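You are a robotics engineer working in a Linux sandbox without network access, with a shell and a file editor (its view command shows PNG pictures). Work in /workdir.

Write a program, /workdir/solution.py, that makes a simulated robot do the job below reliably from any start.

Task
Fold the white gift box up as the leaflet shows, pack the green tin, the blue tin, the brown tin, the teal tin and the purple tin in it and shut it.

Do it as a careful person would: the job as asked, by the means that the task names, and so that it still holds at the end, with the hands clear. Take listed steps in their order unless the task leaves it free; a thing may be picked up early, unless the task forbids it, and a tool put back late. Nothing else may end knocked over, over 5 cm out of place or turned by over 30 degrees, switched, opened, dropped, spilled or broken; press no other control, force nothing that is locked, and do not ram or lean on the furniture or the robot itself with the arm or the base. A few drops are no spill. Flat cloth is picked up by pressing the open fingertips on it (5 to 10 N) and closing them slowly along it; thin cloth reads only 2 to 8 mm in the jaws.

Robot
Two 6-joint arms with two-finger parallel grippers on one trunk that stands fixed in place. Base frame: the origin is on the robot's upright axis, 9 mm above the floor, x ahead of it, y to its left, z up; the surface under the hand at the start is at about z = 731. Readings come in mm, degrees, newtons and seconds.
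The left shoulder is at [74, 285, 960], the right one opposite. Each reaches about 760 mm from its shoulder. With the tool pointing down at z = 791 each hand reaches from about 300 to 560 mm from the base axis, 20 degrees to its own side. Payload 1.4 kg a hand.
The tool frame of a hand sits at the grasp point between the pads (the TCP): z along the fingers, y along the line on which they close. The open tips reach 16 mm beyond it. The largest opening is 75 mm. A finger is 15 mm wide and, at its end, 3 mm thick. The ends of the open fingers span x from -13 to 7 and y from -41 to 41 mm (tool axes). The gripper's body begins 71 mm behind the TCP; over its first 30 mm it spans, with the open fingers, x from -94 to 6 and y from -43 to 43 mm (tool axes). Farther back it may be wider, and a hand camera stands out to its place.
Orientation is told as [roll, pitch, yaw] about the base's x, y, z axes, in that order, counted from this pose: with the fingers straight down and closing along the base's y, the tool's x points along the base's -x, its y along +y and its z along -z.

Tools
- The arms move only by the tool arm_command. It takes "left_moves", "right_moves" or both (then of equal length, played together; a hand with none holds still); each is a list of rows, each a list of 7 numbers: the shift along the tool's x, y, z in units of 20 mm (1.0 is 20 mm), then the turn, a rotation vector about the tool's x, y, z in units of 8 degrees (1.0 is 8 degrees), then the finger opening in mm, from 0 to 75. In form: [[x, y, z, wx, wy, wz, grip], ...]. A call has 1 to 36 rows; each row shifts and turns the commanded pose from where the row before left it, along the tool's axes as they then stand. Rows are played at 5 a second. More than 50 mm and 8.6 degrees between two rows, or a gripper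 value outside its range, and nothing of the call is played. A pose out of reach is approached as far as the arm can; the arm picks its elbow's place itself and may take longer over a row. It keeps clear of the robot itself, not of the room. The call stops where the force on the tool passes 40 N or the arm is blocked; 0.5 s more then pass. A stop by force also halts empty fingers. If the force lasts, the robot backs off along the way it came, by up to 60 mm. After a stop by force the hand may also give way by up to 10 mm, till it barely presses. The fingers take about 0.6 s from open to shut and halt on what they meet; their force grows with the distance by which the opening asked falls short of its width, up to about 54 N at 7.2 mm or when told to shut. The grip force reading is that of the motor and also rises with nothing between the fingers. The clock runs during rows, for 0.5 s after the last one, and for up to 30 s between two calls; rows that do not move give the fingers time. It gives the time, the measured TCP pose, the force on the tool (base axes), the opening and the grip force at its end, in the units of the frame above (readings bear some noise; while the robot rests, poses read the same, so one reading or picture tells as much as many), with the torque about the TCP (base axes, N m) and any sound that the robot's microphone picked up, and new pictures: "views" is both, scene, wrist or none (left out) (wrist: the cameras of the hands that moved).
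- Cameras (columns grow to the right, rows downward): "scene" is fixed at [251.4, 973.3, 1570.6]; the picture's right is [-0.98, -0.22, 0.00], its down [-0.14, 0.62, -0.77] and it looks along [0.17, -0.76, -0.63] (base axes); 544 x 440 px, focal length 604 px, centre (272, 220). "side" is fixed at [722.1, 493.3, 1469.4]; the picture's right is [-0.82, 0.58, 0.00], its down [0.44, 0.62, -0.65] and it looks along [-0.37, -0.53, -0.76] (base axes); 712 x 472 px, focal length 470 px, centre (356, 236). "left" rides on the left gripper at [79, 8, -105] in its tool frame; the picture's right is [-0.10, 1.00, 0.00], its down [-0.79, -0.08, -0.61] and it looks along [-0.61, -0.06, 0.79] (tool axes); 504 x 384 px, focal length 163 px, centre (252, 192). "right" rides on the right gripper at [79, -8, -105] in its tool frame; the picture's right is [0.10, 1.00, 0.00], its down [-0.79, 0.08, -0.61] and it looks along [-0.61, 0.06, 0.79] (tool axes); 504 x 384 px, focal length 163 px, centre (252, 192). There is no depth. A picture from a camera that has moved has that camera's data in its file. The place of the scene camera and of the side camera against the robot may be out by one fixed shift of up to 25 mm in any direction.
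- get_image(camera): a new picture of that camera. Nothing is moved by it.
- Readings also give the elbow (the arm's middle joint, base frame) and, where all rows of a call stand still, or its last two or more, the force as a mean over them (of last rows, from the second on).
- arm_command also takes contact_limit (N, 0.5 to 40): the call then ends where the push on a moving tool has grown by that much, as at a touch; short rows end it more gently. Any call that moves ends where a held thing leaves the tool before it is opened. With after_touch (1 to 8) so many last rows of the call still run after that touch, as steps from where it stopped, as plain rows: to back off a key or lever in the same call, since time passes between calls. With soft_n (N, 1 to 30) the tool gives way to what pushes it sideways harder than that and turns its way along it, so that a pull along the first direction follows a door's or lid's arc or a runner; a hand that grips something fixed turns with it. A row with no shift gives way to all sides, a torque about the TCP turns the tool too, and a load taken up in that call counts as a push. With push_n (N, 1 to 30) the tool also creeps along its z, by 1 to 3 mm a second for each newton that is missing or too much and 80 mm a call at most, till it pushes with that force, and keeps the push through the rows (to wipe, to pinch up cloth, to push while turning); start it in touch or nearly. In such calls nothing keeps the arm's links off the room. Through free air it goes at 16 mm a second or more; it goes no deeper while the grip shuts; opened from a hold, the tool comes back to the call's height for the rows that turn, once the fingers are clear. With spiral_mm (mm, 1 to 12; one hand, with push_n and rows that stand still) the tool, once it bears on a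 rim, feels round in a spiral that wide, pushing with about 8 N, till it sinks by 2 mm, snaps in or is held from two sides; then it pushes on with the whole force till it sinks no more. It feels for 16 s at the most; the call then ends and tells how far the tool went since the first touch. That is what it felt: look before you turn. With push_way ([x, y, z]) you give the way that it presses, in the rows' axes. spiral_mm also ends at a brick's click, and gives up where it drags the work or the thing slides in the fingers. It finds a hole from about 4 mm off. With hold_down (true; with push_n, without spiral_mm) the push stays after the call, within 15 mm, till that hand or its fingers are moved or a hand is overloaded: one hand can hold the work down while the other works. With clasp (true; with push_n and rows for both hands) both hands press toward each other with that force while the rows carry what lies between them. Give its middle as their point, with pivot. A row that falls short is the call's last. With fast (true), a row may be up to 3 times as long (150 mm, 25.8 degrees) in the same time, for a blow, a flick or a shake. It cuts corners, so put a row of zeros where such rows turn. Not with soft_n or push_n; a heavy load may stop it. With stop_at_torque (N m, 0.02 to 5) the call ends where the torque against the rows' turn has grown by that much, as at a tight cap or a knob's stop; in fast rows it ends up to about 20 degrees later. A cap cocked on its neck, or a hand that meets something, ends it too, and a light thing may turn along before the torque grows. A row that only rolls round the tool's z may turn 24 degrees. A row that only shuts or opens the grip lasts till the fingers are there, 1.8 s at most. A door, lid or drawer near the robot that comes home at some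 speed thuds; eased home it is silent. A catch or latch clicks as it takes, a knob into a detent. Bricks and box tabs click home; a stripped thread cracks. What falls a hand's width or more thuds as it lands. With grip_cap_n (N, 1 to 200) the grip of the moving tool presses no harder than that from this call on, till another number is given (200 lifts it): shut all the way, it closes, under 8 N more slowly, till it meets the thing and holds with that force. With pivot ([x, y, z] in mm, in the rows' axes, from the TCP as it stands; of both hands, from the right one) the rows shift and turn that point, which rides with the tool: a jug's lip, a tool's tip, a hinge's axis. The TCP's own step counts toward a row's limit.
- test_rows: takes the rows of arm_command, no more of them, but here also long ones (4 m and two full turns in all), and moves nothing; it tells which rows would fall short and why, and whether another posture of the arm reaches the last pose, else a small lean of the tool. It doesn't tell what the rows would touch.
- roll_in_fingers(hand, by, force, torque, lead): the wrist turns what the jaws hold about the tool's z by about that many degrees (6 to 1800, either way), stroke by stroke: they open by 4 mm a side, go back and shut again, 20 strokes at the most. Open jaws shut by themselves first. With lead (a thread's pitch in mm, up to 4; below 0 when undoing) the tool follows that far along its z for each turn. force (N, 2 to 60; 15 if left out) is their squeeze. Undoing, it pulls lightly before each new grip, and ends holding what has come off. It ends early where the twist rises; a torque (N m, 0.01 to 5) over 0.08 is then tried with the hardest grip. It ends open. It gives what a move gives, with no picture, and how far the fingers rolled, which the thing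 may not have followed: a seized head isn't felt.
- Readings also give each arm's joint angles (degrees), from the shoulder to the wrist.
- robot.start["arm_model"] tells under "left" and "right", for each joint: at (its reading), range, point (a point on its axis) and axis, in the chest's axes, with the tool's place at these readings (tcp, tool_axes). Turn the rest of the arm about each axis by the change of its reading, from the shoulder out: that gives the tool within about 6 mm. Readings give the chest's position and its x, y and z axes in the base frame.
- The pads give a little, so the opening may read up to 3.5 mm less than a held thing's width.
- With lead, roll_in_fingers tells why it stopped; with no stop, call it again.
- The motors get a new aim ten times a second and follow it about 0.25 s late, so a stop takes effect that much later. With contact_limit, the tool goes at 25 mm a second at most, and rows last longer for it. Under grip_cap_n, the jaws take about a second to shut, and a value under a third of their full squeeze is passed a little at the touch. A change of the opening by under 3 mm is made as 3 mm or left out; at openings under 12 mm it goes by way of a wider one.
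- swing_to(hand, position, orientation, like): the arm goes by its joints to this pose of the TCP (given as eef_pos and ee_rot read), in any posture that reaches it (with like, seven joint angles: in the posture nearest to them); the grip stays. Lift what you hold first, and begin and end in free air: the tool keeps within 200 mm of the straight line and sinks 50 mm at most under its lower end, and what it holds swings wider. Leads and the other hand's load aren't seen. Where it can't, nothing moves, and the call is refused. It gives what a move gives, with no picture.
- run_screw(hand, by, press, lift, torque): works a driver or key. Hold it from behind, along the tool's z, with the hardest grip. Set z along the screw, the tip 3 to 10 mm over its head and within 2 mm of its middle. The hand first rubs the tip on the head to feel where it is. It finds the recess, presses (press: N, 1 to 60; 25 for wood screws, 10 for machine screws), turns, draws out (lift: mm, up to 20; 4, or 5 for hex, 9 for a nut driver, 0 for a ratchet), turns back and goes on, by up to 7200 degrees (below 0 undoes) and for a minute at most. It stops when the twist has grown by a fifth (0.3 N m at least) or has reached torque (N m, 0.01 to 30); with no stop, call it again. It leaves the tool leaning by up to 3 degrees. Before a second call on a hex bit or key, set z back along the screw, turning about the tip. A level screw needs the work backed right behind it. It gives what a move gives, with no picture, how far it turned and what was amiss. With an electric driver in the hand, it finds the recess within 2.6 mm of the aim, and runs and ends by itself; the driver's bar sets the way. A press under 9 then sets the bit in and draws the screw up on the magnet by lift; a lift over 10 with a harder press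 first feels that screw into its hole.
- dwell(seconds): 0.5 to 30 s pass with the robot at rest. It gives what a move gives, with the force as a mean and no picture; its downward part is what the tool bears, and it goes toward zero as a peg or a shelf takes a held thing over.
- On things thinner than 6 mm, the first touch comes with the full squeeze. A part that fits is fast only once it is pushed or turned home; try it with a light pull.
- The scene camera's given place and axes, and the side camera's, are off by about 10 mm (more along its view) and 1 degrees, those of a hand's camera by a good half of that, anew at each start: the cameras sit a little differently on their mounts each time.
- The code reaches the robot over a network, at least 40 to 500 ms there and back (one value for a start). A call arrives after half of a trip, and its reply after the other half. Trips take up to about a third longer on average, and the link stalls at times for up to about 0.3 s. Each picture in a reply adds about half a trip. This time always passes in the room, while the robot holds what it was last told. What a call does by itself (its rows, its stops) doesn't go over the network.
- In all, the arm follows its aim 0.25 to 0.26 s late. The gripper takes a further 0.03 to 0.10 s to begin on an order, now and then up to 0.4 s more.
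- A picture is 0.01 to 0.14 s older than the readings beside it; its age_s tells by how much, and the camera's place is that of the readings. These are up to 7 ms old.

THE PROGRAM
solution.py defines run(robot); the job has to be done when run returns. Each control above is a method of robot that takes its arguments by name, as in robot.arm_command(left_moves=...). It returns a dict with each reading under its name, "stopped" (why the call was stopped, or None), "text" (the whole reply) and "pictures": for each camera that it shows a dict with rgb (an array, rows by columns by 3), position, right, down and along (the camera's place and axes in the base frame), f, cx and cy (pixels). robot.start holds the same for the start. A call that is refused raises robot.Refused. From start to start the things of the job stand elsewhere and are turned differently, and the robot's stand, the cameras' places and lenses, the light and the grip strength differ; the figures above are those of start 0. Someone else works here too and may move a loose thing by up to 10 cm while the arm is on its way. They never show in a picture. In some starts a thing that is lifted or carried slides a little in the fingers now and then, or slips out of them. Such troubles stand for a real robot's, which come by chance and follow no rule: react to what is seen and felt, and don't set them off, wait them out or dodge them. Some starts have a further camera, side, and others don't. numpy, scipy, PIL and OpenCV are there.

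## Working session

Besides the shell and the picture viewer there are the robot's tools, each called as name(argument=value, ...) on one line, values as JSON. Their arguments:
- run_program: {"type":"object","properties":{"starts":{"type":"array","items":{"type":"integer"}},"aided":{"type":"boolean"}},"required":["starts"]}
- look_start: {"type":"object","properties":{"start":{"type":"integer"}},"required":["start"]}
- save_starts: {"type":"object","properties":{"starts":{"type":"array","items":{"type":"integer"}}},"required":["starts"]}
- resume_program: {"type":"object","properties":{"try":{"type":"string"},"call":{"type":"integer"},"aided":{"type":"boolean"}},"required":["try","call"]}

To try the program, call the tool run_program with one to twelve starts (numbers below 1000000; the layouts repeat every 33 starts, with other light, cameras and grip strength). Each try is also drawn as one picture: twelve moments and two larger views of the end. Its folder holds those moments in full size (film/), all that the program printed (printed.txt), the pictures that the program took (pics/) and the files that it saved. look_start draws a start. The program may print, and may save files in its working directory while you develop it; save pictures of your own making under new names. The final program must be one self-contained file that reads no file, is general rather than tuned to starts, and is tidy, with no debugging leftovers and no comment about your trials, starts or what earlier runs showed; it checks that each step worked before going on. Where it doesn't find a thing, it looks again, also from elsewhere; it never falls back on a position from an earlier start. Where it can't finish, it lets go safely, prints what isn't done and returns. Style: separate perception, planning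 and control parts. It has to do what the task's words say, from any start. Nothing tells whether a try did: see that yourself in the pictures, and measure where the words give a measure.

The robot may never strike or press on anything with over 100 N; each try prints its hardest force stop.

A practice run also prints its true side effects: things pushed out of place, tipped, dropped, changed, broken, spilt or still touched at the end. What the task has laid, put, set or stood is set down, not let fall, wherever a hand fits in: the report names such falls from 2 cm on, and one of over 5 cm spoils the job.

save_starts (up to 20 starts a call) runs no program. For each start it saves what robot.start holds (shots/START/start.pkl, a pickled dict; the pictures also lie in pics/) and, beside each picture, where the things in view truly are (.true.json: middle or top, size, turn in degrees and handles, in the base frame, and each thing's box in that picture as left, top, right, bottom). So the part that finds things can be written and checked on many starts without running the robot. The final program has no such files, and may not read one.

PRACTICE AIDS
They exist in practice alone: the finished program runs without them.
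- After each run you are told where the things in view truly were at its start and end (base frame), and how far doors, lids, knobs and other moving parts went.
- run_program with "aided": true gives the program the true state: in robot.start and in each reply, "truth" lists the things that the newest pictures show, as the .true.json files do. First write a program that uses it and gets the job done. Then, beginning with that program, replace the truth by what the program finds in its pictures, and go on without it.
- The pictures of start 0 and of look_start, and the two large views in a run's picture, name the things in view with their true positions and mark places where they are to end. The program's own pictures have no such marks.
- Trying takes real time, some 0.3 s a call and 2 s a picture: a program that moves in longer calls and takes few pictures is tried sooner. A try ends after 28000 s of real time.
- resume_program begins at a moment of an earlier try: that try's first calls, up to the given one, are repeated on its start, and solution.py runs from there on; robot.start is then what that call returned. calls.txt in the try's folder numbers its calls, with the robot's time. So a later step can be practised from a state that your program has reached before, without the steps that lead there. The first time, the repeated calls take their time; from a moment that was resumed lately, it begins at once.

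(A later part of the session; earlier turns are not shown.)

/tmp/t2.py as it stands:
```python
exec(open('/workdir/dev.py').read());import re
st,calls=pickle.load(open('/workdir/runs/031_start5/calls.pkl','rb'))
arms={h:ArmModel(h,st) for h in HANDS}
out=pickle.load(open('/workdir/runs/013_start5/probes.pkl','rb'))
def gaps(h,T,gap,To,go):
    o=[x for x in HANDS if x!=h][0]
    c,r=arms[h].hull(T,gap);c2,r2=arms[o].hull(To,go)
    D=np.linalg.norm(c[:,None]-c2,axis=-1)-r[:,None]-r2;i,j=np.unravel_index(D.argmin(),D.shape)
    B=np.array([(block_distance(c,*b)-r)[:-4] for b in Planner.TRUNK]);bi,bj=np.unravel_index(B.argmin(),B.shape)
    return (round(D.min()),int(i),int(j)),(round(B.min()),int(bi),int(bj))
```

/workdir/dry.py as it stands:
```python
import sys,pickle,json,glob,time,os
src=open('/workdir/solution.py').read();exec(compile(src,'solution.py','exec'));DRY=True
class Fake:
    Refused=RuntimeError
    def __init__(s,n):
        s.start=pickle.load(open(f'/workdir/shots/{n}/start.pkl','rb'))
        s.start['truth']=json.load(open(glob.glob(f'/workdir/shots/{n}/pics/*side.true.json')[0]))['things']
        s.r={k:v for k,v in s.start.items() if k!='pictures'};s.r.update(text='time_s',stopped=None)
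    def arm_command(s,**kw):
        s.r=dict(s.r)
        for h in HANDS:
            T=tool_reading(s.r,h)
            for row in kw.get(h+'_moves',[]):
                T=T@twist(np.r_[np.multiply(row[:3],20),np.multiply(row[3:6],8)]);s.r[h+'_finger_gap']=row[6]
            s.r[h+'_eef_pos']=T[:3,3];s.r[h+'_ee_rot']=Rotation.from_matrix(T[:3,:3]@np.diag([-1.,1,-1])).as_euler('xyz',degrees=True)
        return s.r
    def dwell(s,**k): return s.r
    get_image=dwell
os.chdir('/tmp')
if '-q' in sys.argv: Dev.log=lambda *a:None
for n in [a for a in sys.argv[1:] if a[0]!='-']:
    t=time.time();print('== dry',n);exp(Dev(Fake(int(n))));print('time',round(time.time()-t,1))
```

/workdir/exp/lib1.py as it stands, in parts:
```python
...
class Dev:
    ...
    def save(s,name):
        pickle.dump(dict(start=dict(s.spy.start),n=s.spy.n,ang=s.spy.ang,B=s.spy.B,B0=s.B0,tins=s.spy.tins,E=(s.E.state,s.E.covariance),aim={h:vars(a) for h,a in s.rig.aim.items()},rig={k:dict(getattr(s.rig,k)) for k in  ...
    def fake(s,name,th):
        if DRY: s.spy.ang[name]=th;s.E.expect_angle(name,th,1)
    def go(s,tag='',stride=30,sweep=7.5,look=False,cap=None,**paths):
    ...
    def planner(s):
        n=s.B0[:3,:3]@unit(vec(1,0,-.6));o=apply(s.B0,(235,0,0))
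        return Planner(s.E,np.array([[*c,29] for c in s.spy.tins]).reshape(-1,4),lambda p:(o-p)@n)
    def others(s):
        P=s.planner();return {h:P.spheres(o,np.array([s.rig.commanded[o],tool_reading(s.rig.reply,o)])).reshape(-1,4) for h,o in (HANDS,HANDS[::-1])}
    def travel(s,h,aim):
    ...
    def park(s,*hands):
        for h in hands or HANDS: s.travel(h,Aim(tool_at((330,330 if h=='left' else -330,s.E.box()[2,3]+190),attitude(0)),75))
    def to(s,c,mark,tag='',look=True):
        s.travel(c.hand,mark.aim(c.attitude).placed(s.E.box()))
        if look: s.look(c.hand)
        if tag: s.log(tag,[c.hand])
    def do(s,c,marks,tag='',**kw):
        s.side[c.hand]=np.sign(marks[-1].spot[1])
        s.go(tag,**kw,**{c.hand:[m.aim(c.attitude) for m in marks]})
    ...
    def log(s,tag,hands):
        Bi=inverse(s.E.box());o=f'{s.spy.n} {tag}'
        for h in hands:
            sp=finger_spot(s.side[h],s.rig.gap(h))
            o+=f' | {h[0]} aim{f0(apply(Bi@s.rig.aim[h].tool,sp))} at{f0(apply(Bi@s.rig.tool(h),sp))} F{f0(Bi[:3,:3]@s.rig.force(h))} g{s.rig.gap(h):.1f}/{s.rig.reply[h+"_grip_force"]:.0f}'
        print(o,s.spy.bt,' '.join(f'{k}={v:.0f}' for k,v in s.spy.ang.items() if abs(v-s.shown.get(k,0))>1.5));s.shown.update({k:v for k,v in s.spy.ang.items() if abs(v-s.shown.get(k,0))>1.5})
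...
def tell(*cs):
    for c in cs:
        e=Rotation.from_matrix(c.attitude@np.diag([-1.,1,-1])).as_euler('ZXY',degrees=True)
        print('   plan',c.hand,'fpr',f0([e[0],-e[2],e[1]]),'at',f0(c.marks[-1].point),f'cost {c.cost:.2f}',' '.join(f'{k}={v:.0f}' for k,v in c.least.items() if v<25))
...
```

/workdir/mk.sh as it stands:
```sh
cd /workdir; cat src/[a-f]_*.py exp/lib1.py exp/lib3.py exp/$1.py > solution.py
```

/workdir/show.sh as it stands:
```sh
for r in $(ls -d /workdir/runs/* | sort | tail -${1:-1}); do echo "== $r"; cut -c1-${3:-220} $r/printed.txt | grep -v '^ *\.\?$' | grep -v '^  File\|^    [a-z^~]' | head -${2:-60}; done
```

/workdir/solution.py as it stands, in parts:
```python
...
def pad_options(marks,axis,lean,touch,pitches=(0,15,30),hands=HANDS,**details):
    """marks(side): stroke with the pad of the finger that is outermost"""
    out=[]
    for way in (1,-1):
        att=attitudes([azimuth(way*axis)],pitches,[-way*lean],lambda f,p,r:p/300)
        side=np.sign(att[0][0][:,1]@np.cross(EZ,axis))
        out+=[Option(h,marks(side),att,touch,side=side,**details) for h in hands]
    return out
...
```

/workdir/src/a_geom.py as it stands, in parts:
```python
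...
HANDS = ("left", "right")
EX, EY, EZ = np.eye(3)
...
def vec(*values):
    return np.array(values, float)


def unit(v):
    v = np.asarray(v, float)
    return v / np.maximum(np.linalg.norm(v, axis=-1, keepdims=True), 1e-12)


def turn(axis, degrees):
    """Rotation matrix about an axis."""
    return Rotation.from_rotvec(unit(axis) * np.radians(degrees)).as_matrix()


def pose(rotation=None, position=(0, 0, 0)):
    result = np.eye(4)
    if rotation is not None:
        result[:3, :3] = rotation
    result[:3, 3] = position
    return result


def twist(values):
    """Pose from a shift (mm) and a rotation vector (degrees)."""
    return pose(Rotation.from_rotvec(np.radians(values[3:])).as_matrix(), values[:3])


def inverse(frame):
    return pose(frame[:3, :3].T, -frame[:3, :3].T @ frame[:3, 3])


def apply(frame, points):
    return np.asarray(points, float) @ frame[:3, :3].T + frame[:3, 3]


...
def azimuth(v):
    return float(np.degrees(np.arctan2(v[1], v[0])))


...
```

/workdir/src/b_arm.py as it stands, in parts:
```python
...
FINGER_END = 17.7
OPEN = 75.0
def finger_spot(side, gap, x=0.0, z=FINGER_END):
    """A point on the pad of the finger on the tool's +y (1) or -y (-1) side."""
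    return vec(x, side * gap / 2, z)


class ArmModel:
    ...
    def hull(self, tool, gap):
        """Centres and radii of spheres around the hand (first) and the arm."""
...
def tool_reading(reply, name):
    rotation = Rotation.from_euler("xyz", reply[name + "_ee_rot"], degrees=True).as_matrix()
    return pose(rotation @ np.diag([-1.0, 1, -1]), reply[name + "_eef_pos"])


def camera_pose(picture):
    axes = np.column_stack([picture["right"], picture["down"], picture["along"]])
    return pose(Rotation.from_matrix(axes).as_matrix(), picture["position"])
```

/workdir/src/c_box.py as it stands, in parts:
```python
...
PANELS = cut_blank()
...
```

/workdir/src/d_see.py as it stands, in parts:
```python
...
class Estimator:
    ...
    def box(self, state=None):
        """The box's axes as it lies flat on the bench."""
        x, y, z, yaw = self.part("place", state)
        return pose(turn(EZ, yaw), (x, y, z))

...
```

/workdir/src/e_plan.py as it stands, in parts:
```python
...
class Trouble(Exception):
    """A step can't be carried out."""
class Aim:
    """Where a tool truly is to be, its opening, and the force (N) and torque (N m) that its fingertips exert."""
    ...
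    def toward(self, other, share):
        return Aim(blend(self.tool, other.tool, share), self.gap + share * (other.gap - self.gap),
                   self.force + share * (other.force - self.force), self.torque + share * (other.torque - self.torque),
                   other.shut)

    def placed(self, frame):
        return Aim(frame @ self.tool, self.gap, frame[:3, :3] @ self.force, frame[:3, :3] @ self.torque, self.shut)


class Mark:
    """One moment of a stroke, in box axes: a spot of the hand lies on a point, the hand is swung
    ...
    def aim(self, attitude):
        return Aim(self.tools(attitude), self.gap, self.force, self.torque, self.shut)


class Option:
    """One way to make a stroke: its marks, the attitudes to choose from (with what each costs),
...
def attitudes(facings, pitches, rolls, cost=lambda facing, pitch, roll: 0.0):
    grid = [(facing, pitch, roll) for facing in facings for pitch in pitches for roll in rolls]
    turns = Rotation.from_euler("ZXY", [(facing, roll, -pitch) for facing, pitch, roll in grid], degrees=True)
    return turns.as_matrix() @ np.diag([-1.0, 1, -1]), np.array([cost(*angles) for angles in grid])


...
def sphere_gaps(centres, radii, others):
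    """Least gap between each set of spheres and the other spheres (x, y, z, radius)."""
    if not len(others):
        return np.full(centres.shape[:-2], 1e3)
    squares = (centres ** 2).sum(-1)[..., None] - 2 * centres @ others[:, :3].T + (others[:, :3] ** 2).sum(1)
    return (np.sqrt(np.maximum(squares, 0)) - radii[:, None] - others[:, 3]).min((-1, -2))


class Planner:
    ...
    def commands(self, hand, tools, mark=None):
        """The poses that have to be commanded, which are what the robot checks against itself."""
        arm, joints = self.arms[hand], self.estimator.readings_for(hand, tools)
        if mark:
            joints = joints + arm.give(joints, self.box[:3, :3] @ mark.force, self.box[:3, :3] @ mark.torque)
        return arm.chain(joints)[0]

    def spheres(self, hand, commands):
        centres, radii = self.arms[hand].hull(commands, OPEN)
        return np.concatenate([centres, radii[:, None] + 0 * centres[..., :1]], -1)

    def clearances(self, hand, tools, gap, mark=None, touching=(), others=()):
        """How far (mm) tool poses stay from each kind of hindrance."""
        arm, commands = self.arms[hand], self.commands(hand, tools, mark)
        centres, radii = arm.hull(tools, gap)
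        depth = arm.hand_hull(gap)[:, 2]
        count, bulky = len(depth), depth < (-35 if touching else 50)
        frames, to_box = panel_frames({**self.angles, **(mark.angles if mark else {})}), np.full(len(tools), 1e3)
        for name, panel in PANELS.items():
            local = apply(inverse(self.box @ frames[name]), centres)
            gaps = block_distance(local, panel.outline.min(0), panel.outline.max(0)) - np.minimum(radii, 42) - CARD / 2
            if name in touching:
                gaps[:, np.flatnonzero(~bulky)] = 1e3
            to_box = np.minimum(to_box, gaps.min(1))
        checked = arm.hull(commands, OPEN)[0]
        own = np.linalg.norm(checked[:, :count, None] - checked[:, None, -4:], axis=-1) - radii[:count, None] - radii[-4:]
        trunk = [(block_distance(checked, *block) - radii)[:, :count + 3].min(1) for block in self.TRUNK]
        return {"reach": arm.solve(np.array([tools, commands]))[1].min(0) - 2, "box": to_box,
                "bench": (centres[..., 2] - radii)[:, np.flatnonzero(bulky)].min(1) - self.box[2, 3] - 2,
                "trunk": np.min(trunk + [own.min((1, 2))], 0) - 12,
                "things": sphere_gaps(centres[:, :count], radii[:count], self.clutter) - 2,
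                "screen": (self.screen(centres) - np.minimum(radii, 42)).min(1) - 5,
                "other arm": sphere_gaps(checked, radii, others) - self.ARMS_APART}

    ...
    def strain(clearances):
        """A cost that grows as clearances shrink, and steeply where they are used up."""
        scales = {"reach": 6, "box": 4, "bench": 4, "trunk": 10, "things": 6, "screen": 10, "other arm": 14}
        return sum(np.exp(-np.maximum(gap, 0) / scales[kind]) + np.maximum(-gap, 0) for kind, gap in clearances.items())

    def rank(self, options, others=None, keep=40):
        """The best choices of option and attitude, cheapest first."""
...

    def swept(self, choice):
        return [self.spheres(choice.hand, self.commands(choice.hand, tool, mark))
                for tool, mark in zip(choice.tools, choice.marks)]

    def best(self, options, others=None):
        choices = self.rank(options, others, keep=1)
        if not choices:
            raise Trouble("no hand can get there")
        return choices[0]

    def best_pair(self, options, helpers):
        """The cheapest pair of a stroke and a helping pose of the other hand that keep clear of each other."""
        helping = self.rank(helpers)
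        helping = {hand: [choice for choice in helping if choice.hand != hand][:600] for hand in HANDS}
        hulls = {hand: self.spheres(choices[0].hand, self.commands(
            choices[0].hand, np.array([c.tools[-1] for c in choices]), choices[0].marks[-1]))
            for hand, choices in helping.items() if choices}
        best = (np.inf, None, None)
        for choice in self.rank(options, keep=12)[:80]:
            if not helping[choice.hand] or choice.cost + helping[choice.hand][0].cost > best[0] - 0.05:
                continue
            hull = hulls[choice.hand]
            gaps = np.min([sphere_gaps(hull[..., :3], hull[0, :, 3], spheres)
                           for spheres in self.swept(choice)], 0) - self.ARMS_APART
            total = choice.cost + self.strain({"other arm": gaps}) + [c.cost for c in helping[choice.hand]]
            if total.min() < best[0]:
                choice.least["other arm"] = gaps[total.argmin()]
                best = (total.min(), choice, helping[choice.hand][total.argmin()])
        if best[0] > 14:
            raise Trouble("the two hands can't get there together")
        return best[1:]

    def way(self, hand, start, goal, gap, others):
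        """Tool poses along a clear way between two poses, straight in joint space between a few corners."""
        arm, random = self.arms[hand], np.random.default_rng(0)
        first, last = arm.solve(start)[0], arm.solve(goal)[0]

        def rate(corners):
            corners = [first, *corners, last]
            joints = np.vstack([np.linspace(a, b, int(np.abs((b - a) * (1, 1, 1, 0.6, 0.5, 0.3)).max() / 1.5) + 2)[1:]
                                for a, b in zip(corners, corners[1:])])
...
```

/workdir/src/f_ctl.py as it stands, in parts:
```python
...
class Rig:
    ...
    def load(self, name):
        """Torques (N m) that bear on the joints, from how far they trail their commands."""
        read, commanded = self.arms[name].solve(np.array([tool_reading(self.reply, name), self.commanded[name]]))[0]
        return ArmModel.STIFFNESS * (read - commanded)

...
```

run_program(starts=[5], aided=true)

```text
start 5: the program ran to its end; ended at 49 s after 16 calls; force stops 0; side effects: glass box left side is still touched; picture: runs/034_start5/film.png
truly, at the start (base frame, mm): white gift box middle [378.0, 47.0, 739.0], turned -2.0 degrees; tin middle [264.0, -175.0, 750.0], turned 125.0 degrees; white gift box inside top [378.0, 49.0, 740.0], turned -2.0 degrees; tin middle [385.0, -234.0, 750.0], turned 14.0 degrees; tin middle [685.0, -129.0, 750.0], turned 140.0 degrees; tin middle [490.0, -208.0, 750.0], turned -169.0 degrees; tin middle [610.0, -216.0, 750.0], turned -102.0 degrees; white gift box left side middle [265.0, 51.0, 739.0], turned to 0.0 degrees (shut 90.0, open 0.0); white gift box left front ear middle [262.0, -69.0, 739.0], turned to 0.0 degrees (shut 90.0, open 0.0); white gift box left back ear middle [269.0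, 169.0, 739.0], turned to 0.0 degrees (shut 90.0, open 0.0); white gift box front wall middle [375.0, -71.0, 739.0], turned to -0.0 degrees (shut 90.0, open 0.0); white gift box inner wall middle [373.0, -120.0, 739.0], turned to 0.0 degrees (shut 90.0, open 0.0); white gift box wall top middle [374.0, -96.0, 739.0], turned to 0.0 degrees (shut 90.0, open 0.0); white gift box back wall middle [382.0, 166.0, 739.0], turned to -0.0 degrees (shut 90.0, open 0.0); white gift box right side middle [491.0, 44.0, 739.0], turned to 0.0 degrees (shut 90.0, open 0.0); driftwood stick middle [289.0, -392.0, 746.0], turned -97.0 degrees
truly, at the end (base frame, mm): white gift box middle [378.0, 47.0, 739.0], turned -2.0 degrees; tin middle [264.0, -175.0, 750.0], turned 125.0 degrees; white gift box inside top [378.0, 49.0, 740.0], turned -2.0 degrees; tin middle [385.0, -234.0, 750.0], turned 14.0 degrees; tin middle [685.0, -129.0, 750.0], turned 140.0 degrees; tin middle [490.0, -208.0, 750.0], turned -169.0 degrees; tin middle [610.0, -216.0, 750.0], turned -102.0 degrees; white gift box left side middle [265.0, 51.0, 739.0], turned to -0.0 degrees (shut 90.0, open 0.0); white gift box left back ear middle [268.0, 168.0, 739.0], turned to 0.2 degrees (shut 90.0, open 0.0); white gift box back wall middle [381.0, 165.0, 739.0], turned to 0.0 degrees (shut 90.0, open 0.0); white gift box left front ear middle [261.0, -70.0, 739.0], turned to 0.2 degrees (shut 90.0, open 0.0); white gift box front wall middle [374.0, -71.0, 739.0], turned to 0.4 degrees (shut 90.0, open 0.0); white gift box wall top middle [373.0, -96.0, 739.0], turned to -0.0 degrees (shut 90.0, open 0.0); white gift box left lid wing middle [281.0, 284.0, 739.0], turned to -0.0 degrees (shut 90.0, open 0.0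); white gift box lid middle [385.0, 278.0, 739.0], turned to -0.0 degrees (shut 90.0, open 0.0); white gift box lid flap middle [388.0, 387.0, 739.0], turned to 0.1 degrees (shut 90.0, open 0.0)
truly, parts that move: white gift box left side turns from 90 (shut) to 0 (open) degrees: 0 at the start, 0 to 0.6 on the way, -0 at the end; white gift box left front ear turns from 90 (shut) to 0 (open) degrees: 0 at the start, -0.2 to 0.2 on the way, 0.2 at the end; white gift box left back ear turns from 90 (shut) to 0 (open) degrees: 0 at the start, -0.2 to 0.2 on the way, 0.2 at the end; white gift box front wall turns from 90 (shut) to 0 (open) degrees: -0 at the start, -0 to 0.4 on the way, 0.4 at the end; white gift box inner wall turns from 90 (shut) to 0 (open) degrees: 0 at the start, 0 to 0 on the way, -0 at the end; white gift box wall top turns from 90 (shut) to 0 (open) degrees: 0 at the start, 0 to 0 on the way, -0 at the end; white gift box back wall turns from 90 (shut) to 0 (open) degrees: -0 at the start, -0 to 0.3 on the way, 0 at the end; white gift box right side turns from 90 (shut) to 0 (open) degrees: 0 at the start, 0 to 9.5 on the way, 9.5 at the end
                                                                                                                                                                                                                                                                                                                                                                                                                                                                                                                                                                                                                                                                                                                                                                                                                                                                                                                                                                                                                                                                                                                                                                                                                                                         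                                                                                                                                                                                                                                                                                                                                                                                                                                                                                                                                                                                                                                                                                                                                                                                                                                                                                                                                                                                                                                                                                                                                                                                                                                                                                                                                         .
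```

```bash
cd /workdir; ./show.sh 1 | grep -v plan
```

```text
== /workdir/runs/034_start5
5 hold | r aim[112 4 5] at[110 4 7] F[-1 -1 22] g19.8/0 [378 47 739 -2 0] 
   !! 8 ['the right forearm leant on something, up to 7 N']
8 up | l aim[-48 -3 180] at[-28 7 171] F[-2 0 1] g70.0/0 [378 47 743 -2 3] side+=3
   !! 9 ['the right forearm leant on something, up to 5 N']
9 down | l aim[-147 -3 44] at[-144 -3 42] F[1 -2 -4] g70.0/0 [378 47 743 -2 3] 
12 free | r aim[111 1 46] at[111 -2 44] F[1 1 -2] g19.8/0 [378 47 739 -2 0] side+=10
16 hold | r aim[-110 25 3] at[-112 25 6] F[-0 -0 23] g19.8/0 [378 47 739 -2 0] 
.rig.aim[h].tool,aim.tool,max(aim.gap,s.rig.aim[h].gap),s.others()[h]) File "solution.py", line 890, in way raise Trouble(f"the {hand} hand has no clear way") <run_path>.Trouble: the left hand has no clear way 
```

```bash
cd /workdir; grep plan runs/034_start5/printed.txt; ls runs/034_start5/film | tr '\n' ' '; sed -n 7,9p runs/034_start5/calls.txt; cat mont.py
```

```text
   plan left fpr [-90 30 6] at [-48 0 178] cost 0.29 trunk=17 other arm=12
   plan right fpr [60 30 0] at [110 0 3] cost 0.10 
   plan left fpr [-90 15 -6] at [48 0 178] cost 0.53 reach=4 other arm=5
   plan right fpr [90 -0 0] at [-110 20 3] cost 0.23 
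00_0s.png 01_5s.png 02_5s.png 03_10s.png 04_18s.png 05_24s.png 06_24s.png 07_32s.png 08_40s.png 09_46s.png 10_46s.png 11_49s.png 7 18.6 s get_image
8 23.7 s arm_command
9 26.9 s arm_command
import sys
from PIL import Image, ImageDraw
# mont.py out cols scale files...
out,cols,sc=sys.argv[1],int(sys.argv[2]),float(sys.argv[3]); fs=sys.argv[4:]
ims=[Image.open(f).convert('RGB') for f in fs]
ims=[i.resize((int(i.width*sc),int(i.height*sc)),Image.LANCZOS) for i in ims]
w=max(i.width for i in ims);h=max(i.height for i in ims)
W=Image.new('RGB',(cols*w,-(-len(ims)//cols)*h))
for k,i in enumerate(ims):
    ImageDraw.Draw(i).text((2,2),fs[k].split('/')[-1],fill=(255,255,0)); W.paste(i,((k%cols)*w,(k//cols)*h))
W.save(out)
```

```bash
cd /workdir; python3 mont.py v/m.png 2 0.9 runs/034_start5/film/0[45]*.png
```

```text
(no output)
```

View /workdir/v/m.png

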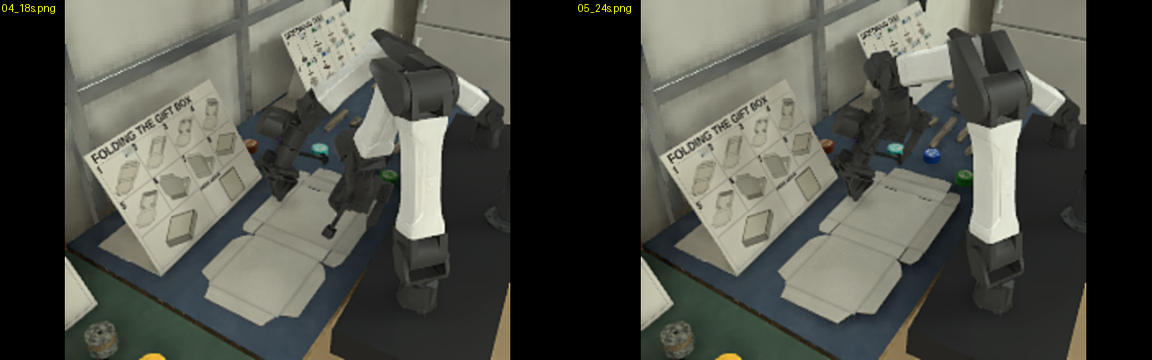

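```bash
cd /workdir; cat > /tmp/t6.py <<'E'
exec(open('/workdir/dev.py').read())
for n in range(32):
    th={}
    for f in glob.glob(f'shots/{n}/pics/*.true.json'):
        for t in json.load(open(f))['things']: th[(t['name'],tuple(t.get('centre',())))]=t
    b=[t for t in th.values() if t['name']=='white gift box'][0]
    ls=[t for t in th.values() if 'leaflet' in t['name']]
    if n==0: print(ls)
    o=''
    for l in ls:
        F=pose(turn(EZ,l['yaw']+90),l['centre']);p=apply(inverse(F),b['centre']);r=apply(inverse(F),(0,0,0))
        if abs(p[1])<300:
            o+=f" yaw{l['yaw']+90:.0f} box{p[:2].round()} {b['yaw']-l['yaw']-90:.0f} robot{r[:2].round()} tins "+' '.join('%.0f,%.0f'%tuple(apply(inverse(F),t['centre'])[:2]) for t in th.values() if t['name']=='tin')
    print(n,b['centre'][:2],b['yaw'],o)
E
python3 /tmp/t6.py
```

```text
[]
0 [331.0, 12.0] -9.0 
1 [359.0, 98.0] -25.0 
2 [355.0, 39.0] -1.0 
3 [254.0, 113.0] 38.0 
4 [376.0, 1.0] 25.0 
5 [378.0, 47.0] -2.0 
6 [488.0, 249.0] 15.0 
7 [283.0, 291.0] 39.0 
8 [515.0, -77.0] -19.0 
9 [447.0, 173.0] -11.0 
10 [461.0, 123.0] 27.0 
11 [278.0, 198.0] 47.0  yaw34 box[-307.  -10.] 13 robot[-648.  -19.] tins -445,-263 -256,-320 -43,-400 -22,-287 -129,-261
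12 [357.0, 147.0] -24.0 
13 [396.0, 85.0] 10.0 
14 [323.0, 41.0] 13.0 
15 [464.0, 189.0] 3.0 
16 [502.0, -14.0] 19.0 
17 [397.0, 7.0] 1.0 
18 [395.0, 252.0] 4.0 
19 [509.0, -41.0] 22.0 
20 [362.0, 14.0] 16.0 
21 [487.0, -22.0] -10.0 
22 [322.0, 139.0] 1.0 
23 [328.0, 74.0] -9.0 
24 [386.0, 190.0] -6.0 
25 [487.0, 22.0] -2.0 
26 [373.0, 61.0] 10.0 
27 [392.0, 181.0] 9.0 
28 [487.0, 117.0] -6.0 
29 [452.0, 29.0] 8.0 
30 [332.0, 172.0] 26.0 
31 [416.0, 241.0] 38.0 
```

```bash
cd /workdir; ls shots/5/pics; python3 mont.py v/m.png 3 0.9 $(for n in 3 5 6 8 11 16; do ls shots/$n/pics/*scene.png; done); python3 - <<'E'
import json,glob
for f in glob.glob('/workdir/shots/11/pics/*.true.json'):
    for t in json.load(open(f))['things']:
        if 'leaflet' in t['name']: print(f,t)
E
```

```text
000_left.json
000_left.png
000_left.true.json
000_right.json
000_right.png
000_right.true.json
000_scene.json
000_scene.png
000_scene.true.json
000_side.json
000_side.png
000_side.true.json
/workdir/shots/11/pics/000_side.true.json {'name': 'leaflet', 'centre': [527.0, 378.0, 866.0], 'size': [420.0, 193.0, 265.0], 'yaw': -56.0, 'tilt': 0, 'foot_top_z': [733.0, 999.0], 'box': [370, 117, 546, 301]}
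/workdir/shots/11/pics/000_scene.true.json {'name': 'leaflet', 'centre': [527.0, 378.0, 866.0], 'size': [420.0, 193.0, 265.0], 'yaw': -56.0, 'tilt': 0, 'foot_top_z': [733.0, 999.0], 'box': [356, 41, 505, 308]}
/workdir/shots/11/pics/000_right.true.json {'name': 'leaflet', 'centre': [527.0, 378.0, 866.0], 'size': [420.0, 193.0, 265.0], 'yaw': -56.0, 'tilt': 0, 'foot_top_z': [733.0, 999.0], 'box': [339, 168, 504, 354]}
/workdir/shots/11/pics/000_left.true.json {'name': 'leaflet', 'centre': [527.0, 378.0, 866.0], 'size': [420.0, 193.0, 265.0], 'yaw': -56.0, 'tilt': 0, 'foot_top_z': [733.0, 999.0], 'box': [227, 85, 504, 308]}
```

View /workdir/v/m.png

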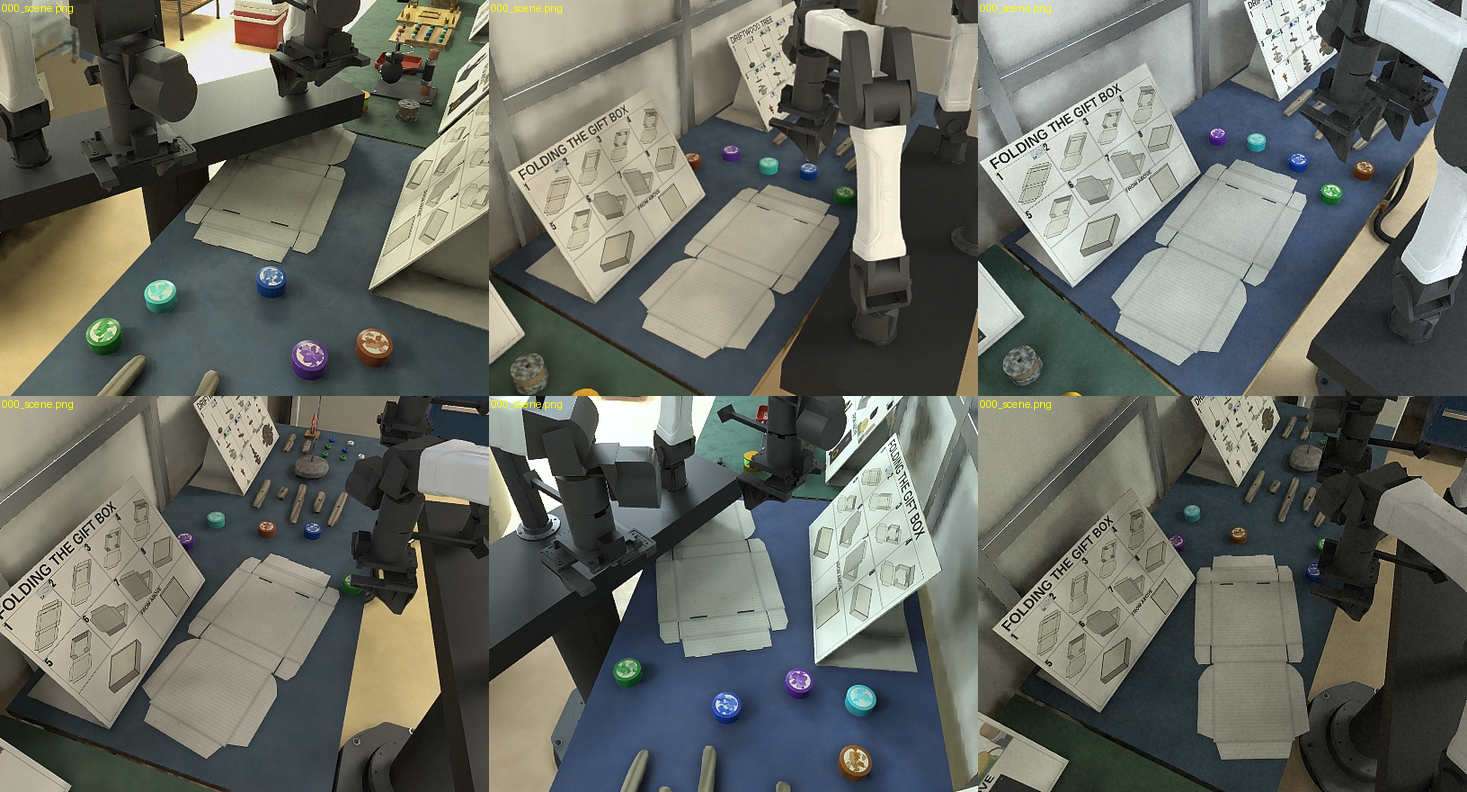

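```bash
cd /workdir; cat > /tmp/t7.py <<'E'
exec(open('/tmp/t2.py').read())
st,calls=pickle.load(open('/workdir/runs/034_start5/calls.pkl','rb'))
C={h:tool_reading(st,h) for h in HANDS}
for n,(k,kw,r) in enumerate(calls[:8]):
    for h in HANDS:
        for i,row in enumerate(kw.get(h+'_moves',[])):
            C[h]=C[h]@twist(np.r_[np.multiply(row[:3],20),np.multiply(row[3:6],8)])
            if n==7 and h=='left' and i>12: print(i+1,C[h][:3,3],gaps(h,C[h],70,tool_reading(r,'right'),20))
c,rr=arms['right'].hull(tool_reading(r,'right'),20);print(np.c_[c,rr][47:53]);print(r['right_joint angles'],r['left_joint angles'])
p=st['pictures']['scene'];T=camera_pose(p)
for px in ((118,335),(240,217)):
    d=T[:3,:3]@vec((px[0]-p['cx'])/p['f'],(px[1]-p['cy'])/p['f'],1);print(T[:3,3]+d*(737-T[2,3])/d[2])
print([l for l in r['text'].split('\n') if 'lean' in l or 'so far' in l])
E
python3 /tmp/t7.py
```

```text
14 [340.4  46.3 847.2] ((20, 13, 50), (113, 0, 24))
15 [344.4  48.8 862.7] ((11, 13, 50), (122, 0, 24))
16 [349.8  51.3 877.2] ((3, 13, 50), (134, 0, 24))
17 [356.4  53.5 890.7] ((-4, 13, 50), (147, 0, 24))
18 [363.9  55.9 899.7] ((-10, 13, 50), (160, 0, 21))
19 [372.8  57.8 909.6] ((-14, 13, 50), (164, 2, 51))
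20 [383.   59.3 919.5] ((-16, 13, 50), (163, 2, 51))
21 [394.2  60.5 928.1] ((-16, 13, 50), (161, 2, 51))
[[ 421.2  -78.6  808.5   19. ]
 [ 509.3   36.5  947.    41. ]
 [ 466.7    4.6  961.9   38. ]
 [ 435.6  -18.6  984.    54. ]
 [ 255.6 -153.5 1098.4   55. ]
 [ 292.3 -126.  1120.    82. ]]
[36.8, 58.3, 0.0, 72.5, 22.8, 78.4, -19.1] [32.6, 14.7, 0.0, 101.4, 41.7, 69.2, -57.1]
[589.8 404.  737. ]
[592.1  -7.2 737. ]
['the right forearm leant on something, up to 7 N']
```

```bash
cd /workdir; python3 - <<'E'
p='src/e_plan.py';s=open(p).read()
a=s.index("    def spheres(");b=s.index("    def clearances")
s=s[:a]+'''    def spheres(self, hand, commands, tools):
        """The room that an arm takes up, where it is commanded to be and where it is."""
        (commanded, actual), radii = self.arms[hand].hull(np.array([commands, tools]), OPEN)
        centres = np.concatenate([commanded, actual], -2)
        return np.concatenate([centres, np.r_[radii, radii - 8][:, None] + 0 * centres[..., :1]], -1)

'''+s[b:]
a=s.index("    def swept");b=s.index("    def best(")
s=s[:a]+s[b:]
a=s.index("    def best_pair");b=s.index("    def way(")
s=s[:a]+'''    def best_pair(self, options, helpers, mismatch=lambda choice, helper: 0.0):
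        """The cheapest pair of a stroke and a helping pose of the other hand that keep clear of each other."""
        choices, helping, best = self.rank(options, keep=6), self.rank(helpers), (np.inf, None, None)
        for hand, other in (HANDS, HANDS[::-1]):
            mates = [helper for helper in helping if helper.hand == other][:400]
            if not mates:
                continue
            tools = np.array([mate.tools[-1] for mate in mates])
            hulls = self.spheres(other, self.commands(other, tools, mates[0].marks[-1]), tools)
            for choice in [choice for choice in choices if choice.hand == hand][:40]:
                total = choice.cost + np.array([mate.cost + mismatch(choice, mate) for mate in mates])
                alive, gaps = np.arange(len(mates)), np.full(len(mates), 1e3)
                for tool, mark in zip(choice.tools[::-1], choice.marks[::-1]):
                    alive = alive[(total + self.strain({"other arm": gaps}))[alive] < best[0] - 0.03]
                    spheres = np.column_stack(self.arms[hand].hull(self.commands(hand, tool, mark), OPEN))
                    gaps[alive] = np.minimum(gaps[alive], sphere_gaps(hulls[alive, :, :3], hulls[0, :, 3], spheres)
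                                             - self.ARMS_APART)
                total += self.strain({"other arm": gaps})
                if len(alive) and total[alive].min() < best[0]:
                    index = alive[total[alive].argmin()]
                    choice.least["other arm"], choice.total = gaps[index], total[index]  # DEV
                    best = (total[index], choice, mates[index])
        if best[0] > 14:
            raise Trouble("the two hands can't get there together")
        return best[1:]

'''+s[b:]
open(p,'w').write(s)
p='exp/lib1.py';s=open(p).read()
s=s.replace("P.spheres(o,np.array([s.rig.commanded[o],tool_reading(s.rig.reply,o)])).reshape(-1,4)","P.spheres(o,s.rig.commanded[o],s.rig.tool(o))")
s=s.replace("unit(vec(1,0,-.6));o=apply(s.B0,(235,0,0))","unit(vec(1,0,-.5));o=apply(s.B0,(200,0,0))")
open(p,'w').write(s)
E
cat > exp/lib3.py <<'E'
ALL=list(PANELS)
def pad_options(marks,axis,lean,touch,pitches=(0,15,30,40),hands=HANDS,cost=0,**details):
    """marks(side): stroke with the pad of the finger that is outermost"""
    out=[]
    for way in (1,-1):
        att=attitudes([azimuth(way*axis)],pitches,[-way*lean],lambda f,p,r:(p/80)**2)
        side=np.sign(att[0][0][:,1]@np.cross(EZ,axis))
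        out+=[Option(h,marks(side),att,touch,cost,side=side,**details) for h in hands]
    return out
def hold_options(points,angles,touch,gap=60,facings=range(-120,121,20),F=20,cost=lambda p:0):
    att=attitudes(facings,(0,20,35),(0,),lambda f,p,r:(p/80)**2)
    return [Option(h,[Mark((*p,3),(5,0,FINGER_END),gap,(0,0,-F),angles=a) for a in angles],att,touch,cost(p),p=vec(*p,0),F=F) for h in HANDS for p in points]
def hold(d,c):
    m=c.marks[-1]
    d.to(c,Mark(m.point+(0,0,18),m.spot,m.gap))
    d.do(c,[Mark(m.point,m.spot,m.gap)]+[Mark(m.point,m.spot,m.gap,(0,0,-c.F*k)) for k in (.2,.45,.7,1,1)],'hold',stride=5)
def unhold(d,c,look=True):
    m=c.marks[-1];a=d.rig.aim[c.hand].placed(inverse(d.E.box()));T=inverse(d.E.box())@d.rig.tool(c.hand)
    d.go('free',stride=10,look=look,**{c.hand:[a.toward(Aim(T,a.gap),k) for k in (.4,.8,1)]+[Aim(pose(None,(0,0,25))@T,a.gap)]})
def both(d,c,hc,marks,tag,share=.5,**kw):
    d.side[c.hand]=np.sign(marks[-1].spot[1]);a=d.rig.aim[hc.hand].placed(inverse(d.E.box()))
    d.go(tag,**kw,**{c.hand:[m.aim(c.attitude) for m in marks],hc.hand:[Aim(a.tool,a.gap,-share*np.multiply(m.force,(1,1,0))-hc.F*EZ,shut=a.shut) for m in marks]})
def edge_mark(pivot,axis,side,skew,r,th,N=0,T=0,up=0):
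    R=turn(axis,th);o=R@np.cross(EZ,axis)
    return Mark(pivot+r*o+up*EZ,finger_spot(side,70,4),70,N*(skew-o)+T*R@EZ)
def lift_marks(F,L,N,top):
    ths=np.r_[1,np.linspace(3,top,int(L*np.radians(top)/22)+2)]
    return ([F(L+7,0,up=9),F(L+7,0,up=4),F(L+7,0),F(L+7,0,0,-4),F(L+3,0,1,-4),F(L,0,N/2,-4),F(L,0,N+1,-4),F(L,0,N+1,-3),F(L,0,N,0)]+[F(L,t,N,200/L*min(1,t/12)) for t in ths],
      [F(L,t,N*.7) for t in ths[:1:-1]]+[F(L+12,3),F(L+12,3,up=30)])
def offline(c,h): return (abs(c.y-h.p[1])/80)**3
def tilt(d,name,N=7,top=45):
    pn=PANELS[name];axis=-pn.axis;L=226.5;s=np.sign(pn.hinge[0]);H=pn.hinge*(1,1,0)
    opts=sum([pad_options(lambda side:[edge_mark(H+y*EY,axis,side,0,*a) for a in ((L+7,0,0,-4),(L,0,N,-4),(L,top/2,N),(L,top,N))],axis,6,ALL,y=y) for y in (-60,-30,0,30,60)],[])
    c,hc=d.planner().best_pair(opts,hold_options([(s*110,y) for y in (-60,-30,0,30,60)],[{}],ALL,gap=20,facings=(-120,-90,-60,-30,30,60,90,120),cost=lambda p:(p[1]/150)**2),offline);tell(c,hc)
    hold(d,hc)
    F=lambda *a,**k:edge_mark(H+c.y*EY,axis,c.side,(hc.p[1]-c.y)/245*EY,*a,**k)
    d.to(c,F(L+7,0,up=18))
    up,down=lift_marks(F,L,N,top)
    both(d,c,hc,up,'up');both(d,c,hc,down,'')
    d.park(c.hand);unhold(d,hc);d.park(hc.hand);d.fake(name,14)
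def wall_mark(name,y,side,skew,th,F=0,out=0,up=0,down=0,L=43.5):
    pn=PANELS[name];o=np.cross(EZ,pn.axis);R=turn(pn.axis,th);lap=np.interp(th,(30,80),(9,12))
    p=pn.hinge+y*EY+(R@(L*o-1.5*EZ)-lap*EZ if th<90 else R@((L-lap)*o-1.5*EZ));p[2]=max(p[2],0)
    g=np.interp(th,(30,90),(65,25))
    return Mark(p+out*o+up*EZ,finger_spot(side,g,4),g,F*(turn(pn.axis,max(th,75))@EZ+skew)-down*EZ,angles={name:th})
def sweep(d,name,goal,Fn=6.5):
    pn=PANELS[name];th0=d.spy.ang.get(name,15);s=np.sign(pn.hinge[0]);other='side-' if s>0 else 'side+'
    opts=sum([pad_options(lambda side:[wall_mark(name,y,side,0,th0,out=7,down=3)]+[wall_mark(name,y,side,0,t,Fn) for t in (th0,90,goal)],pn.axis,6,ALL,y=y) for y in (-60,-30,0,30,60)],[])
    flat=d.spy.ang.get(other,0)<30
    c,hc=d.planner().best_pair(opts,hold_options([(-s*(80 if flat else 62),y) for y in (-60,-30,0,30,60)],[{name:90}],['floor',other],gap=20,facings=(-120,-90,-60,60,90,120)),offline);tell(c,hc)
    hold(d,hc)
    F=lambda *a,**k:wall_mark(name,c.y,c.side,(hc.p[1]-c.y)/200*EY,*a,**k)
    d.to(c,F(th0,out=7,up=25))
    ths=np.linspace(th0,goal,int((goal-th0)/9)+1)[1:]
    both(d,c,hc,[F(th0,out=7,up=u) for u in (12,4,0)]+[F(th0,out=7,down=3),F(th0,1,down=3),F(th0,Fn/2,down=3),F(th0,Fn,down=3)]+[F(t,Fn) for t in ths],'sweep')
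    both(d,c,hc,[F(goal-k*12,Fn*max(0,1-k/3)) for k in range(1,7)]+[F(goal-72,up=30)],'back',look=True)
    d.fake(name,goal-52);d.park(c.hand);unhold(d,hc,False);d.park(hc.hand)
E
./mk.sh e17; python3 dry.py -q 5
```

```text
== dry 5
   plan right fpr [90 30 -6] at [-69 -30 160] cost 0.30 trunk=18 other arm=19
   plan left fpr [60 -0 0] at [110 0 3] cost 0.03 
   plan left fpr [-90 40 -6] at [69 60 160] cost 0.30 reach=21 other arm=20
   plan right fpr [120 -0 0] at [-110 60 3] cost 0.60 trunk=8
CKPT tilted 21
   plan left fpr [-90 40 -6] at [67 60 22] cost 0.27 other arm=5
   plan right fpr [120 -0 0] at [-80 30 3] cost 0.09 trunk=24
   plan right fpr [90 30 -6] at [-67 -30 22] cost 0.30 trunk=19 other arm=1
   plan left fpr [-60 35 0] at [62 30 3] cost 0.21 box=16
CKPT sides 39
time 13.6
```

run_program(starts=[5], aided=true)

```text
start 5: the program ran to its end; ended at 156 s after 51 calls; force stops 0; side effects: none; picture: runs/035_start5/film.png
truly, at the start (base frame, mm): white gift box middle [378.0, 47.0, 739.0], turned -2.0 degrees; tin middle [264.0, -175.0, 750.0], turned 125.0 degrees; white gift box inside top [378.0, 49.0, 740.0], turned -2.0 degrees; tin middle [385.0, -234.0, 750.0], turned 14.0 degrees; tin middle [685.0, -129.0, 750.0], turned 140.0 degrees; tin middle [490.0, -208.0, 750.0], turned -169.0 degrees; tin middle [610.0, -216.0, 750.0], turned -102.0 degrees; white gift box left side middle [265.0, 51.0, 739.0], turned to 0.0 degrees (shut 90.0, open 0.0); white gift box left front ear middle [262.0, -69.0, 739.0], turned to 0.0 degrees (shut 90.0, open 0.0); white gift box left back ear middle [269.0, 169.0, 739.0], turned to 0.0 degrees (shut 90.0, open 0.0); white gift box front wall middle [375.0, -71.0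, 739.0], turned to -0.0 degrees (shut 90.0, open 0.0); white gift box inner wall middle [373.0, -120.0, 739.0], turned to 0.0 degrees (shut 90.0, open 0.0); white gift box wall top middle [374.0, -96.0, 739.0], turned to 0.0 degrees (shut 90.0, open 0.0); white gift box back wall middle [382.0, 166.0, 739.0], turned to -0.0 degrees (shut 90.0, open 0.0); white gift box right side middle [491.0, 44.0, 739.0], turned to 0.0 degrees (shut 90.0, open 0.0); driftwood stick middle [289.0, -392.0, 746.0], turned -97.0 degrees
truly, at the end (base frame, mm): white gift box middle [380.0, 47.0, 739.0], turned -2.0 degrees; tin middle [264.0, -175.0, 750.0], turned 125.0 degrees; white gift box inside top [380.0, 49.0, 740.0], turned -2.0 degrees; tin middle [385.0, -234.0, 750.0], turned 14.0 degrees; tin middle [685.0, -129.0, 750.0], turned 140.0 degrees; tin middle [490.0, -208.0, 750.0], turned -169.0 degrees; tin middle [610.0, -216.0, 750.0], turned -102.0 degrees; white gift box left lid wing middle [283.0, 284.0, 739.0], turned to 1.4 degrees (shut 90.0, open 0.0); driftwood stick middle [289.0, -392.0, 746.0], turned -97.0 degrees; white gift box lid middle [387.0, 278.0, 739.0], turned to 0.0 degrees (shut 90.0, open 0.0); driftwood stick middle [347.0, -411.0, 746.0], turned -96.0 degrees; white gift box lid flap middle [390.0, 387.0, 739.0], turned to 0.0 degrees (shut 90.0, open 0.0); driftwood stick middle [409.0, -390.0, 746.0], turned -92.0 degrees; white gift box left back ear middle [285.0, 167.0, 759.0], turned to -0.9 degrees (shut 90.0, open 0.0); driftwood stick middle [467.0, -428.0, 746.0], turned -100.0 degrees; white gift box right lid wing middle [490.0, 278.0, 739.0], turned to 1.4 degrees (shut 90.0, open 0.0)
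truly, parts that move: white gift box left side turns from 90 (shut) to 0 (open) degrees: 0 at the start, -0.1 to 138.4 on the way, 70.7 at the end; white gift box left front ear turns from 90 (shut) to 0 (open) degrees: 0 at the start, -0.9 to 0 on the way, -0.9 at the end; white gift box left back ear turns from 90 (shut) to 0 (open) degrees: 0 at the start, -6.5 to 1.1 on the way, -0.9 at the end; white gift box front wall turns from 90 (shut) to 0 (open) degrees: -0 at the start, -0 to 1.5 on the way, 0.2 at the end; white gift box inner wall turns from 90 (shut) to 0 (open) degrees: 0 at the start, 0 to 0 on the way, -0 at the end; white gift box wall top turns from 90 (shut) to 0 (open) degrees: 0 at the start, 0 to 0 on the way, -0 at the end; white gift box back wall turns from 90 (shut) to 0 (open) degrees: -0 at the start, -0 to 12.2 on the way, -0 at the end; white gift box right side turns from 90 (shut) to 0 (open) degrees: 0 at the start, 0 to 135.5 on the way, 69.8 at the end
                                                                                                                                                                                                                                                                                                                                                                                                                                                                                                                                                                                                                                                                                                                                                                                                                                                                                                                                                                                                                                                                                                                                                                                                                                                                                                                                                                                                                                                 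                                                                                                                                                                                                                                                                                                                                                                                                                                                                                                                                                                                                                                                                                                                                                                                                                                                                                                                                                                                                                                                                                                                                                 .
```

```bash
cd /workdir; ./show.sh 1
```

```text
== /workdir/runs/035_start5
   plan right fpr [90 30 -6] at [-69 -30 160] cost 0.34 trunk=16 other arm=23
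   plan left fpr [60 -0 0] at [110 0 3] cost 0.04 
5 hold | l aim[113 4 3] at[113 7 4] F[0 0 20] g19.8/0 [378 47 739 -2 0] 
9 up | r aim[-69 -27 162] at[-80 -33 151] F[-6 0 1] g70.6/3 [400 46 797 -2 40] side-=5 back=12 side+=39
13 free | l aim[113 7 29] at[111 7 28] F[0 -1 -2] g19.8/0 [379 47 739 -2 0] side-=1 back=-0 side+=12
   plan left fpr [-90 40 -6] at [69 60 160] cost 0.31 reach=19 other arm=18
   plan right fpr [120 -0 0] at [-110 60 3] cost 0.45 trunk=13
17 hold | r aim[-112 64 3] at[-112 66 7] F[-0 -0 22] g19.8/0 [379 47 739 -2 0] 
20 up | l aim[69 57 163] at[66 60 151] F[6 -1 1] g70.3/2 [359 48 797 -2 39] side-=38 back=12 side+=32 wing-=3 lid=5
24 free | r aim[-112 67 32] at[-111 65 29] F[0 -0 -1] g19.8/0 [379 47 739 -2 0] side-=11 back=-0 side+=17 wing-=1 lid=0
CKPT tilted 25
   plan left fpr [90 -0 6] at [67 60 22] cost 0.30 reach=7 other arm=22
   plan right fpr [60 20 0] at [-80 0 3] cost 0.14 
28 hold | r aim[-78 4 5] at[-79 3 6] F[-0 -1 23] g20.1/0 [379 47 739 -2 0] 
31 sweep | l aim[68 64 22] at[72 65 25] F[4 3 6] g26.4/2 [379 47 739 -2 0] side+=136 back ear+=-2
34 back | l aim[107 63 61] at[105 64 58] F[0 -0 -2] g37.3/0 [379 47 739 -2 0] side+=70
36 free | r aim[-80 3 31] at[-81 3 31] F[0 0 -1] g20.1/0 [378 47 739 -2 0] 
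   plan left fpr [-90 40 6] at [-67 30 22] cost 0.47 reach=21 trunk=17 other arm=23
   plan right fpr [120 35 0] at [62 -30 3] cost 0.39 box=7
41 hold | r aim[60 -26 6] at[60 -26 6] F[-0 -0 21] g20.1/0 [378 47 739 -2 0] 
44 sweep | l aim[-68 27 24] at[-65 28 29] F[-5 5 11] g25.4/2 [380 47 739 -2 0] side-=138 back ear-=-6
47 back | l aim[-108 26 63] at[-109 26 65] F[-0 -0 0] g37.6/0 [380 47 739 -2 0] side-=71 back ear-=-1
49 free | r aim[59 -27 31] at[61 -26 34] F[0 0 0] g20.1/0 [380 47 739 -2 0] 
CKPT sides 51
```

```bash
cd /workdir; python3 - <<'E'
p='exp/lib3.py';s=open(p).read()
s=s.replace("def sweep(d,name,goal,Fn=6.5):","def sweep(d,name,goal,Fn=6.5,more=()):")
s=s.replace("""    both(d,c,hc,[F(goal-k*12,Fn*max(0,1-k/3)) for k in range(1,7)]+[F(goal-72,up=30)],'back',look=True)
    d.fake(name,goal-52)""","""    for g,wait in more:
        both(d,c,hc,[F(t,Fn*max(0,1-k/5)) for k,t in enumerate(np.linspace(goal,55,8))],'back');goal=g
        both(d,c,hc,[F(t,Fn*min(1,k/5)*(1+(t>160))) for k,t in enumerate(np.linspace(55,g,10))],f'to{g}')
        for w in wait: d.rig.reply=d.rig.robot.dwell(seconds=w);d.log(f'wait{w}',[c.hand])
    both(d,c,hc,[F(t,Fn*max(0,1-k/5)) for k,t in enumerate(np.linspace(goal,goal*.5-5,8))]+[F(goal*.5-5,up=30)],'back',look=True)
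    d.fake(name,.57*(goal-14))""")
open(p,'w').write(s)
E
cat > exp/e19.py <<'E'
RESUME=('035_start5','sides')
def exp(d):
    sweep(d,'side+',140,more=[(140,[]),(140,[]),(140,[30]),(140,[30]),(140,[30]*4)])
    sweep(d,'side-',140,more=[(158,[]),(175,[]),(180,[])])
    d.save('sides')
E
./mk.sh e19; python3 dry.py -q 5
```

```text
== dry 5
   plan left fpr [90 -0 6] at [68 60 23] cost 0.28 reach=8 other arm=15
   plan right fpr [60 35 0] at [-62 30 3] cost 0.55 box=6 trunk=18
   plan left fpr [-90 40 6] at [-68 30 23] cost 0.30 other arm=23
   plan right fpr [120 35 0] at [62 -30 3] cost 0.42 box=6
CKPT sides 94
time 11.1
```

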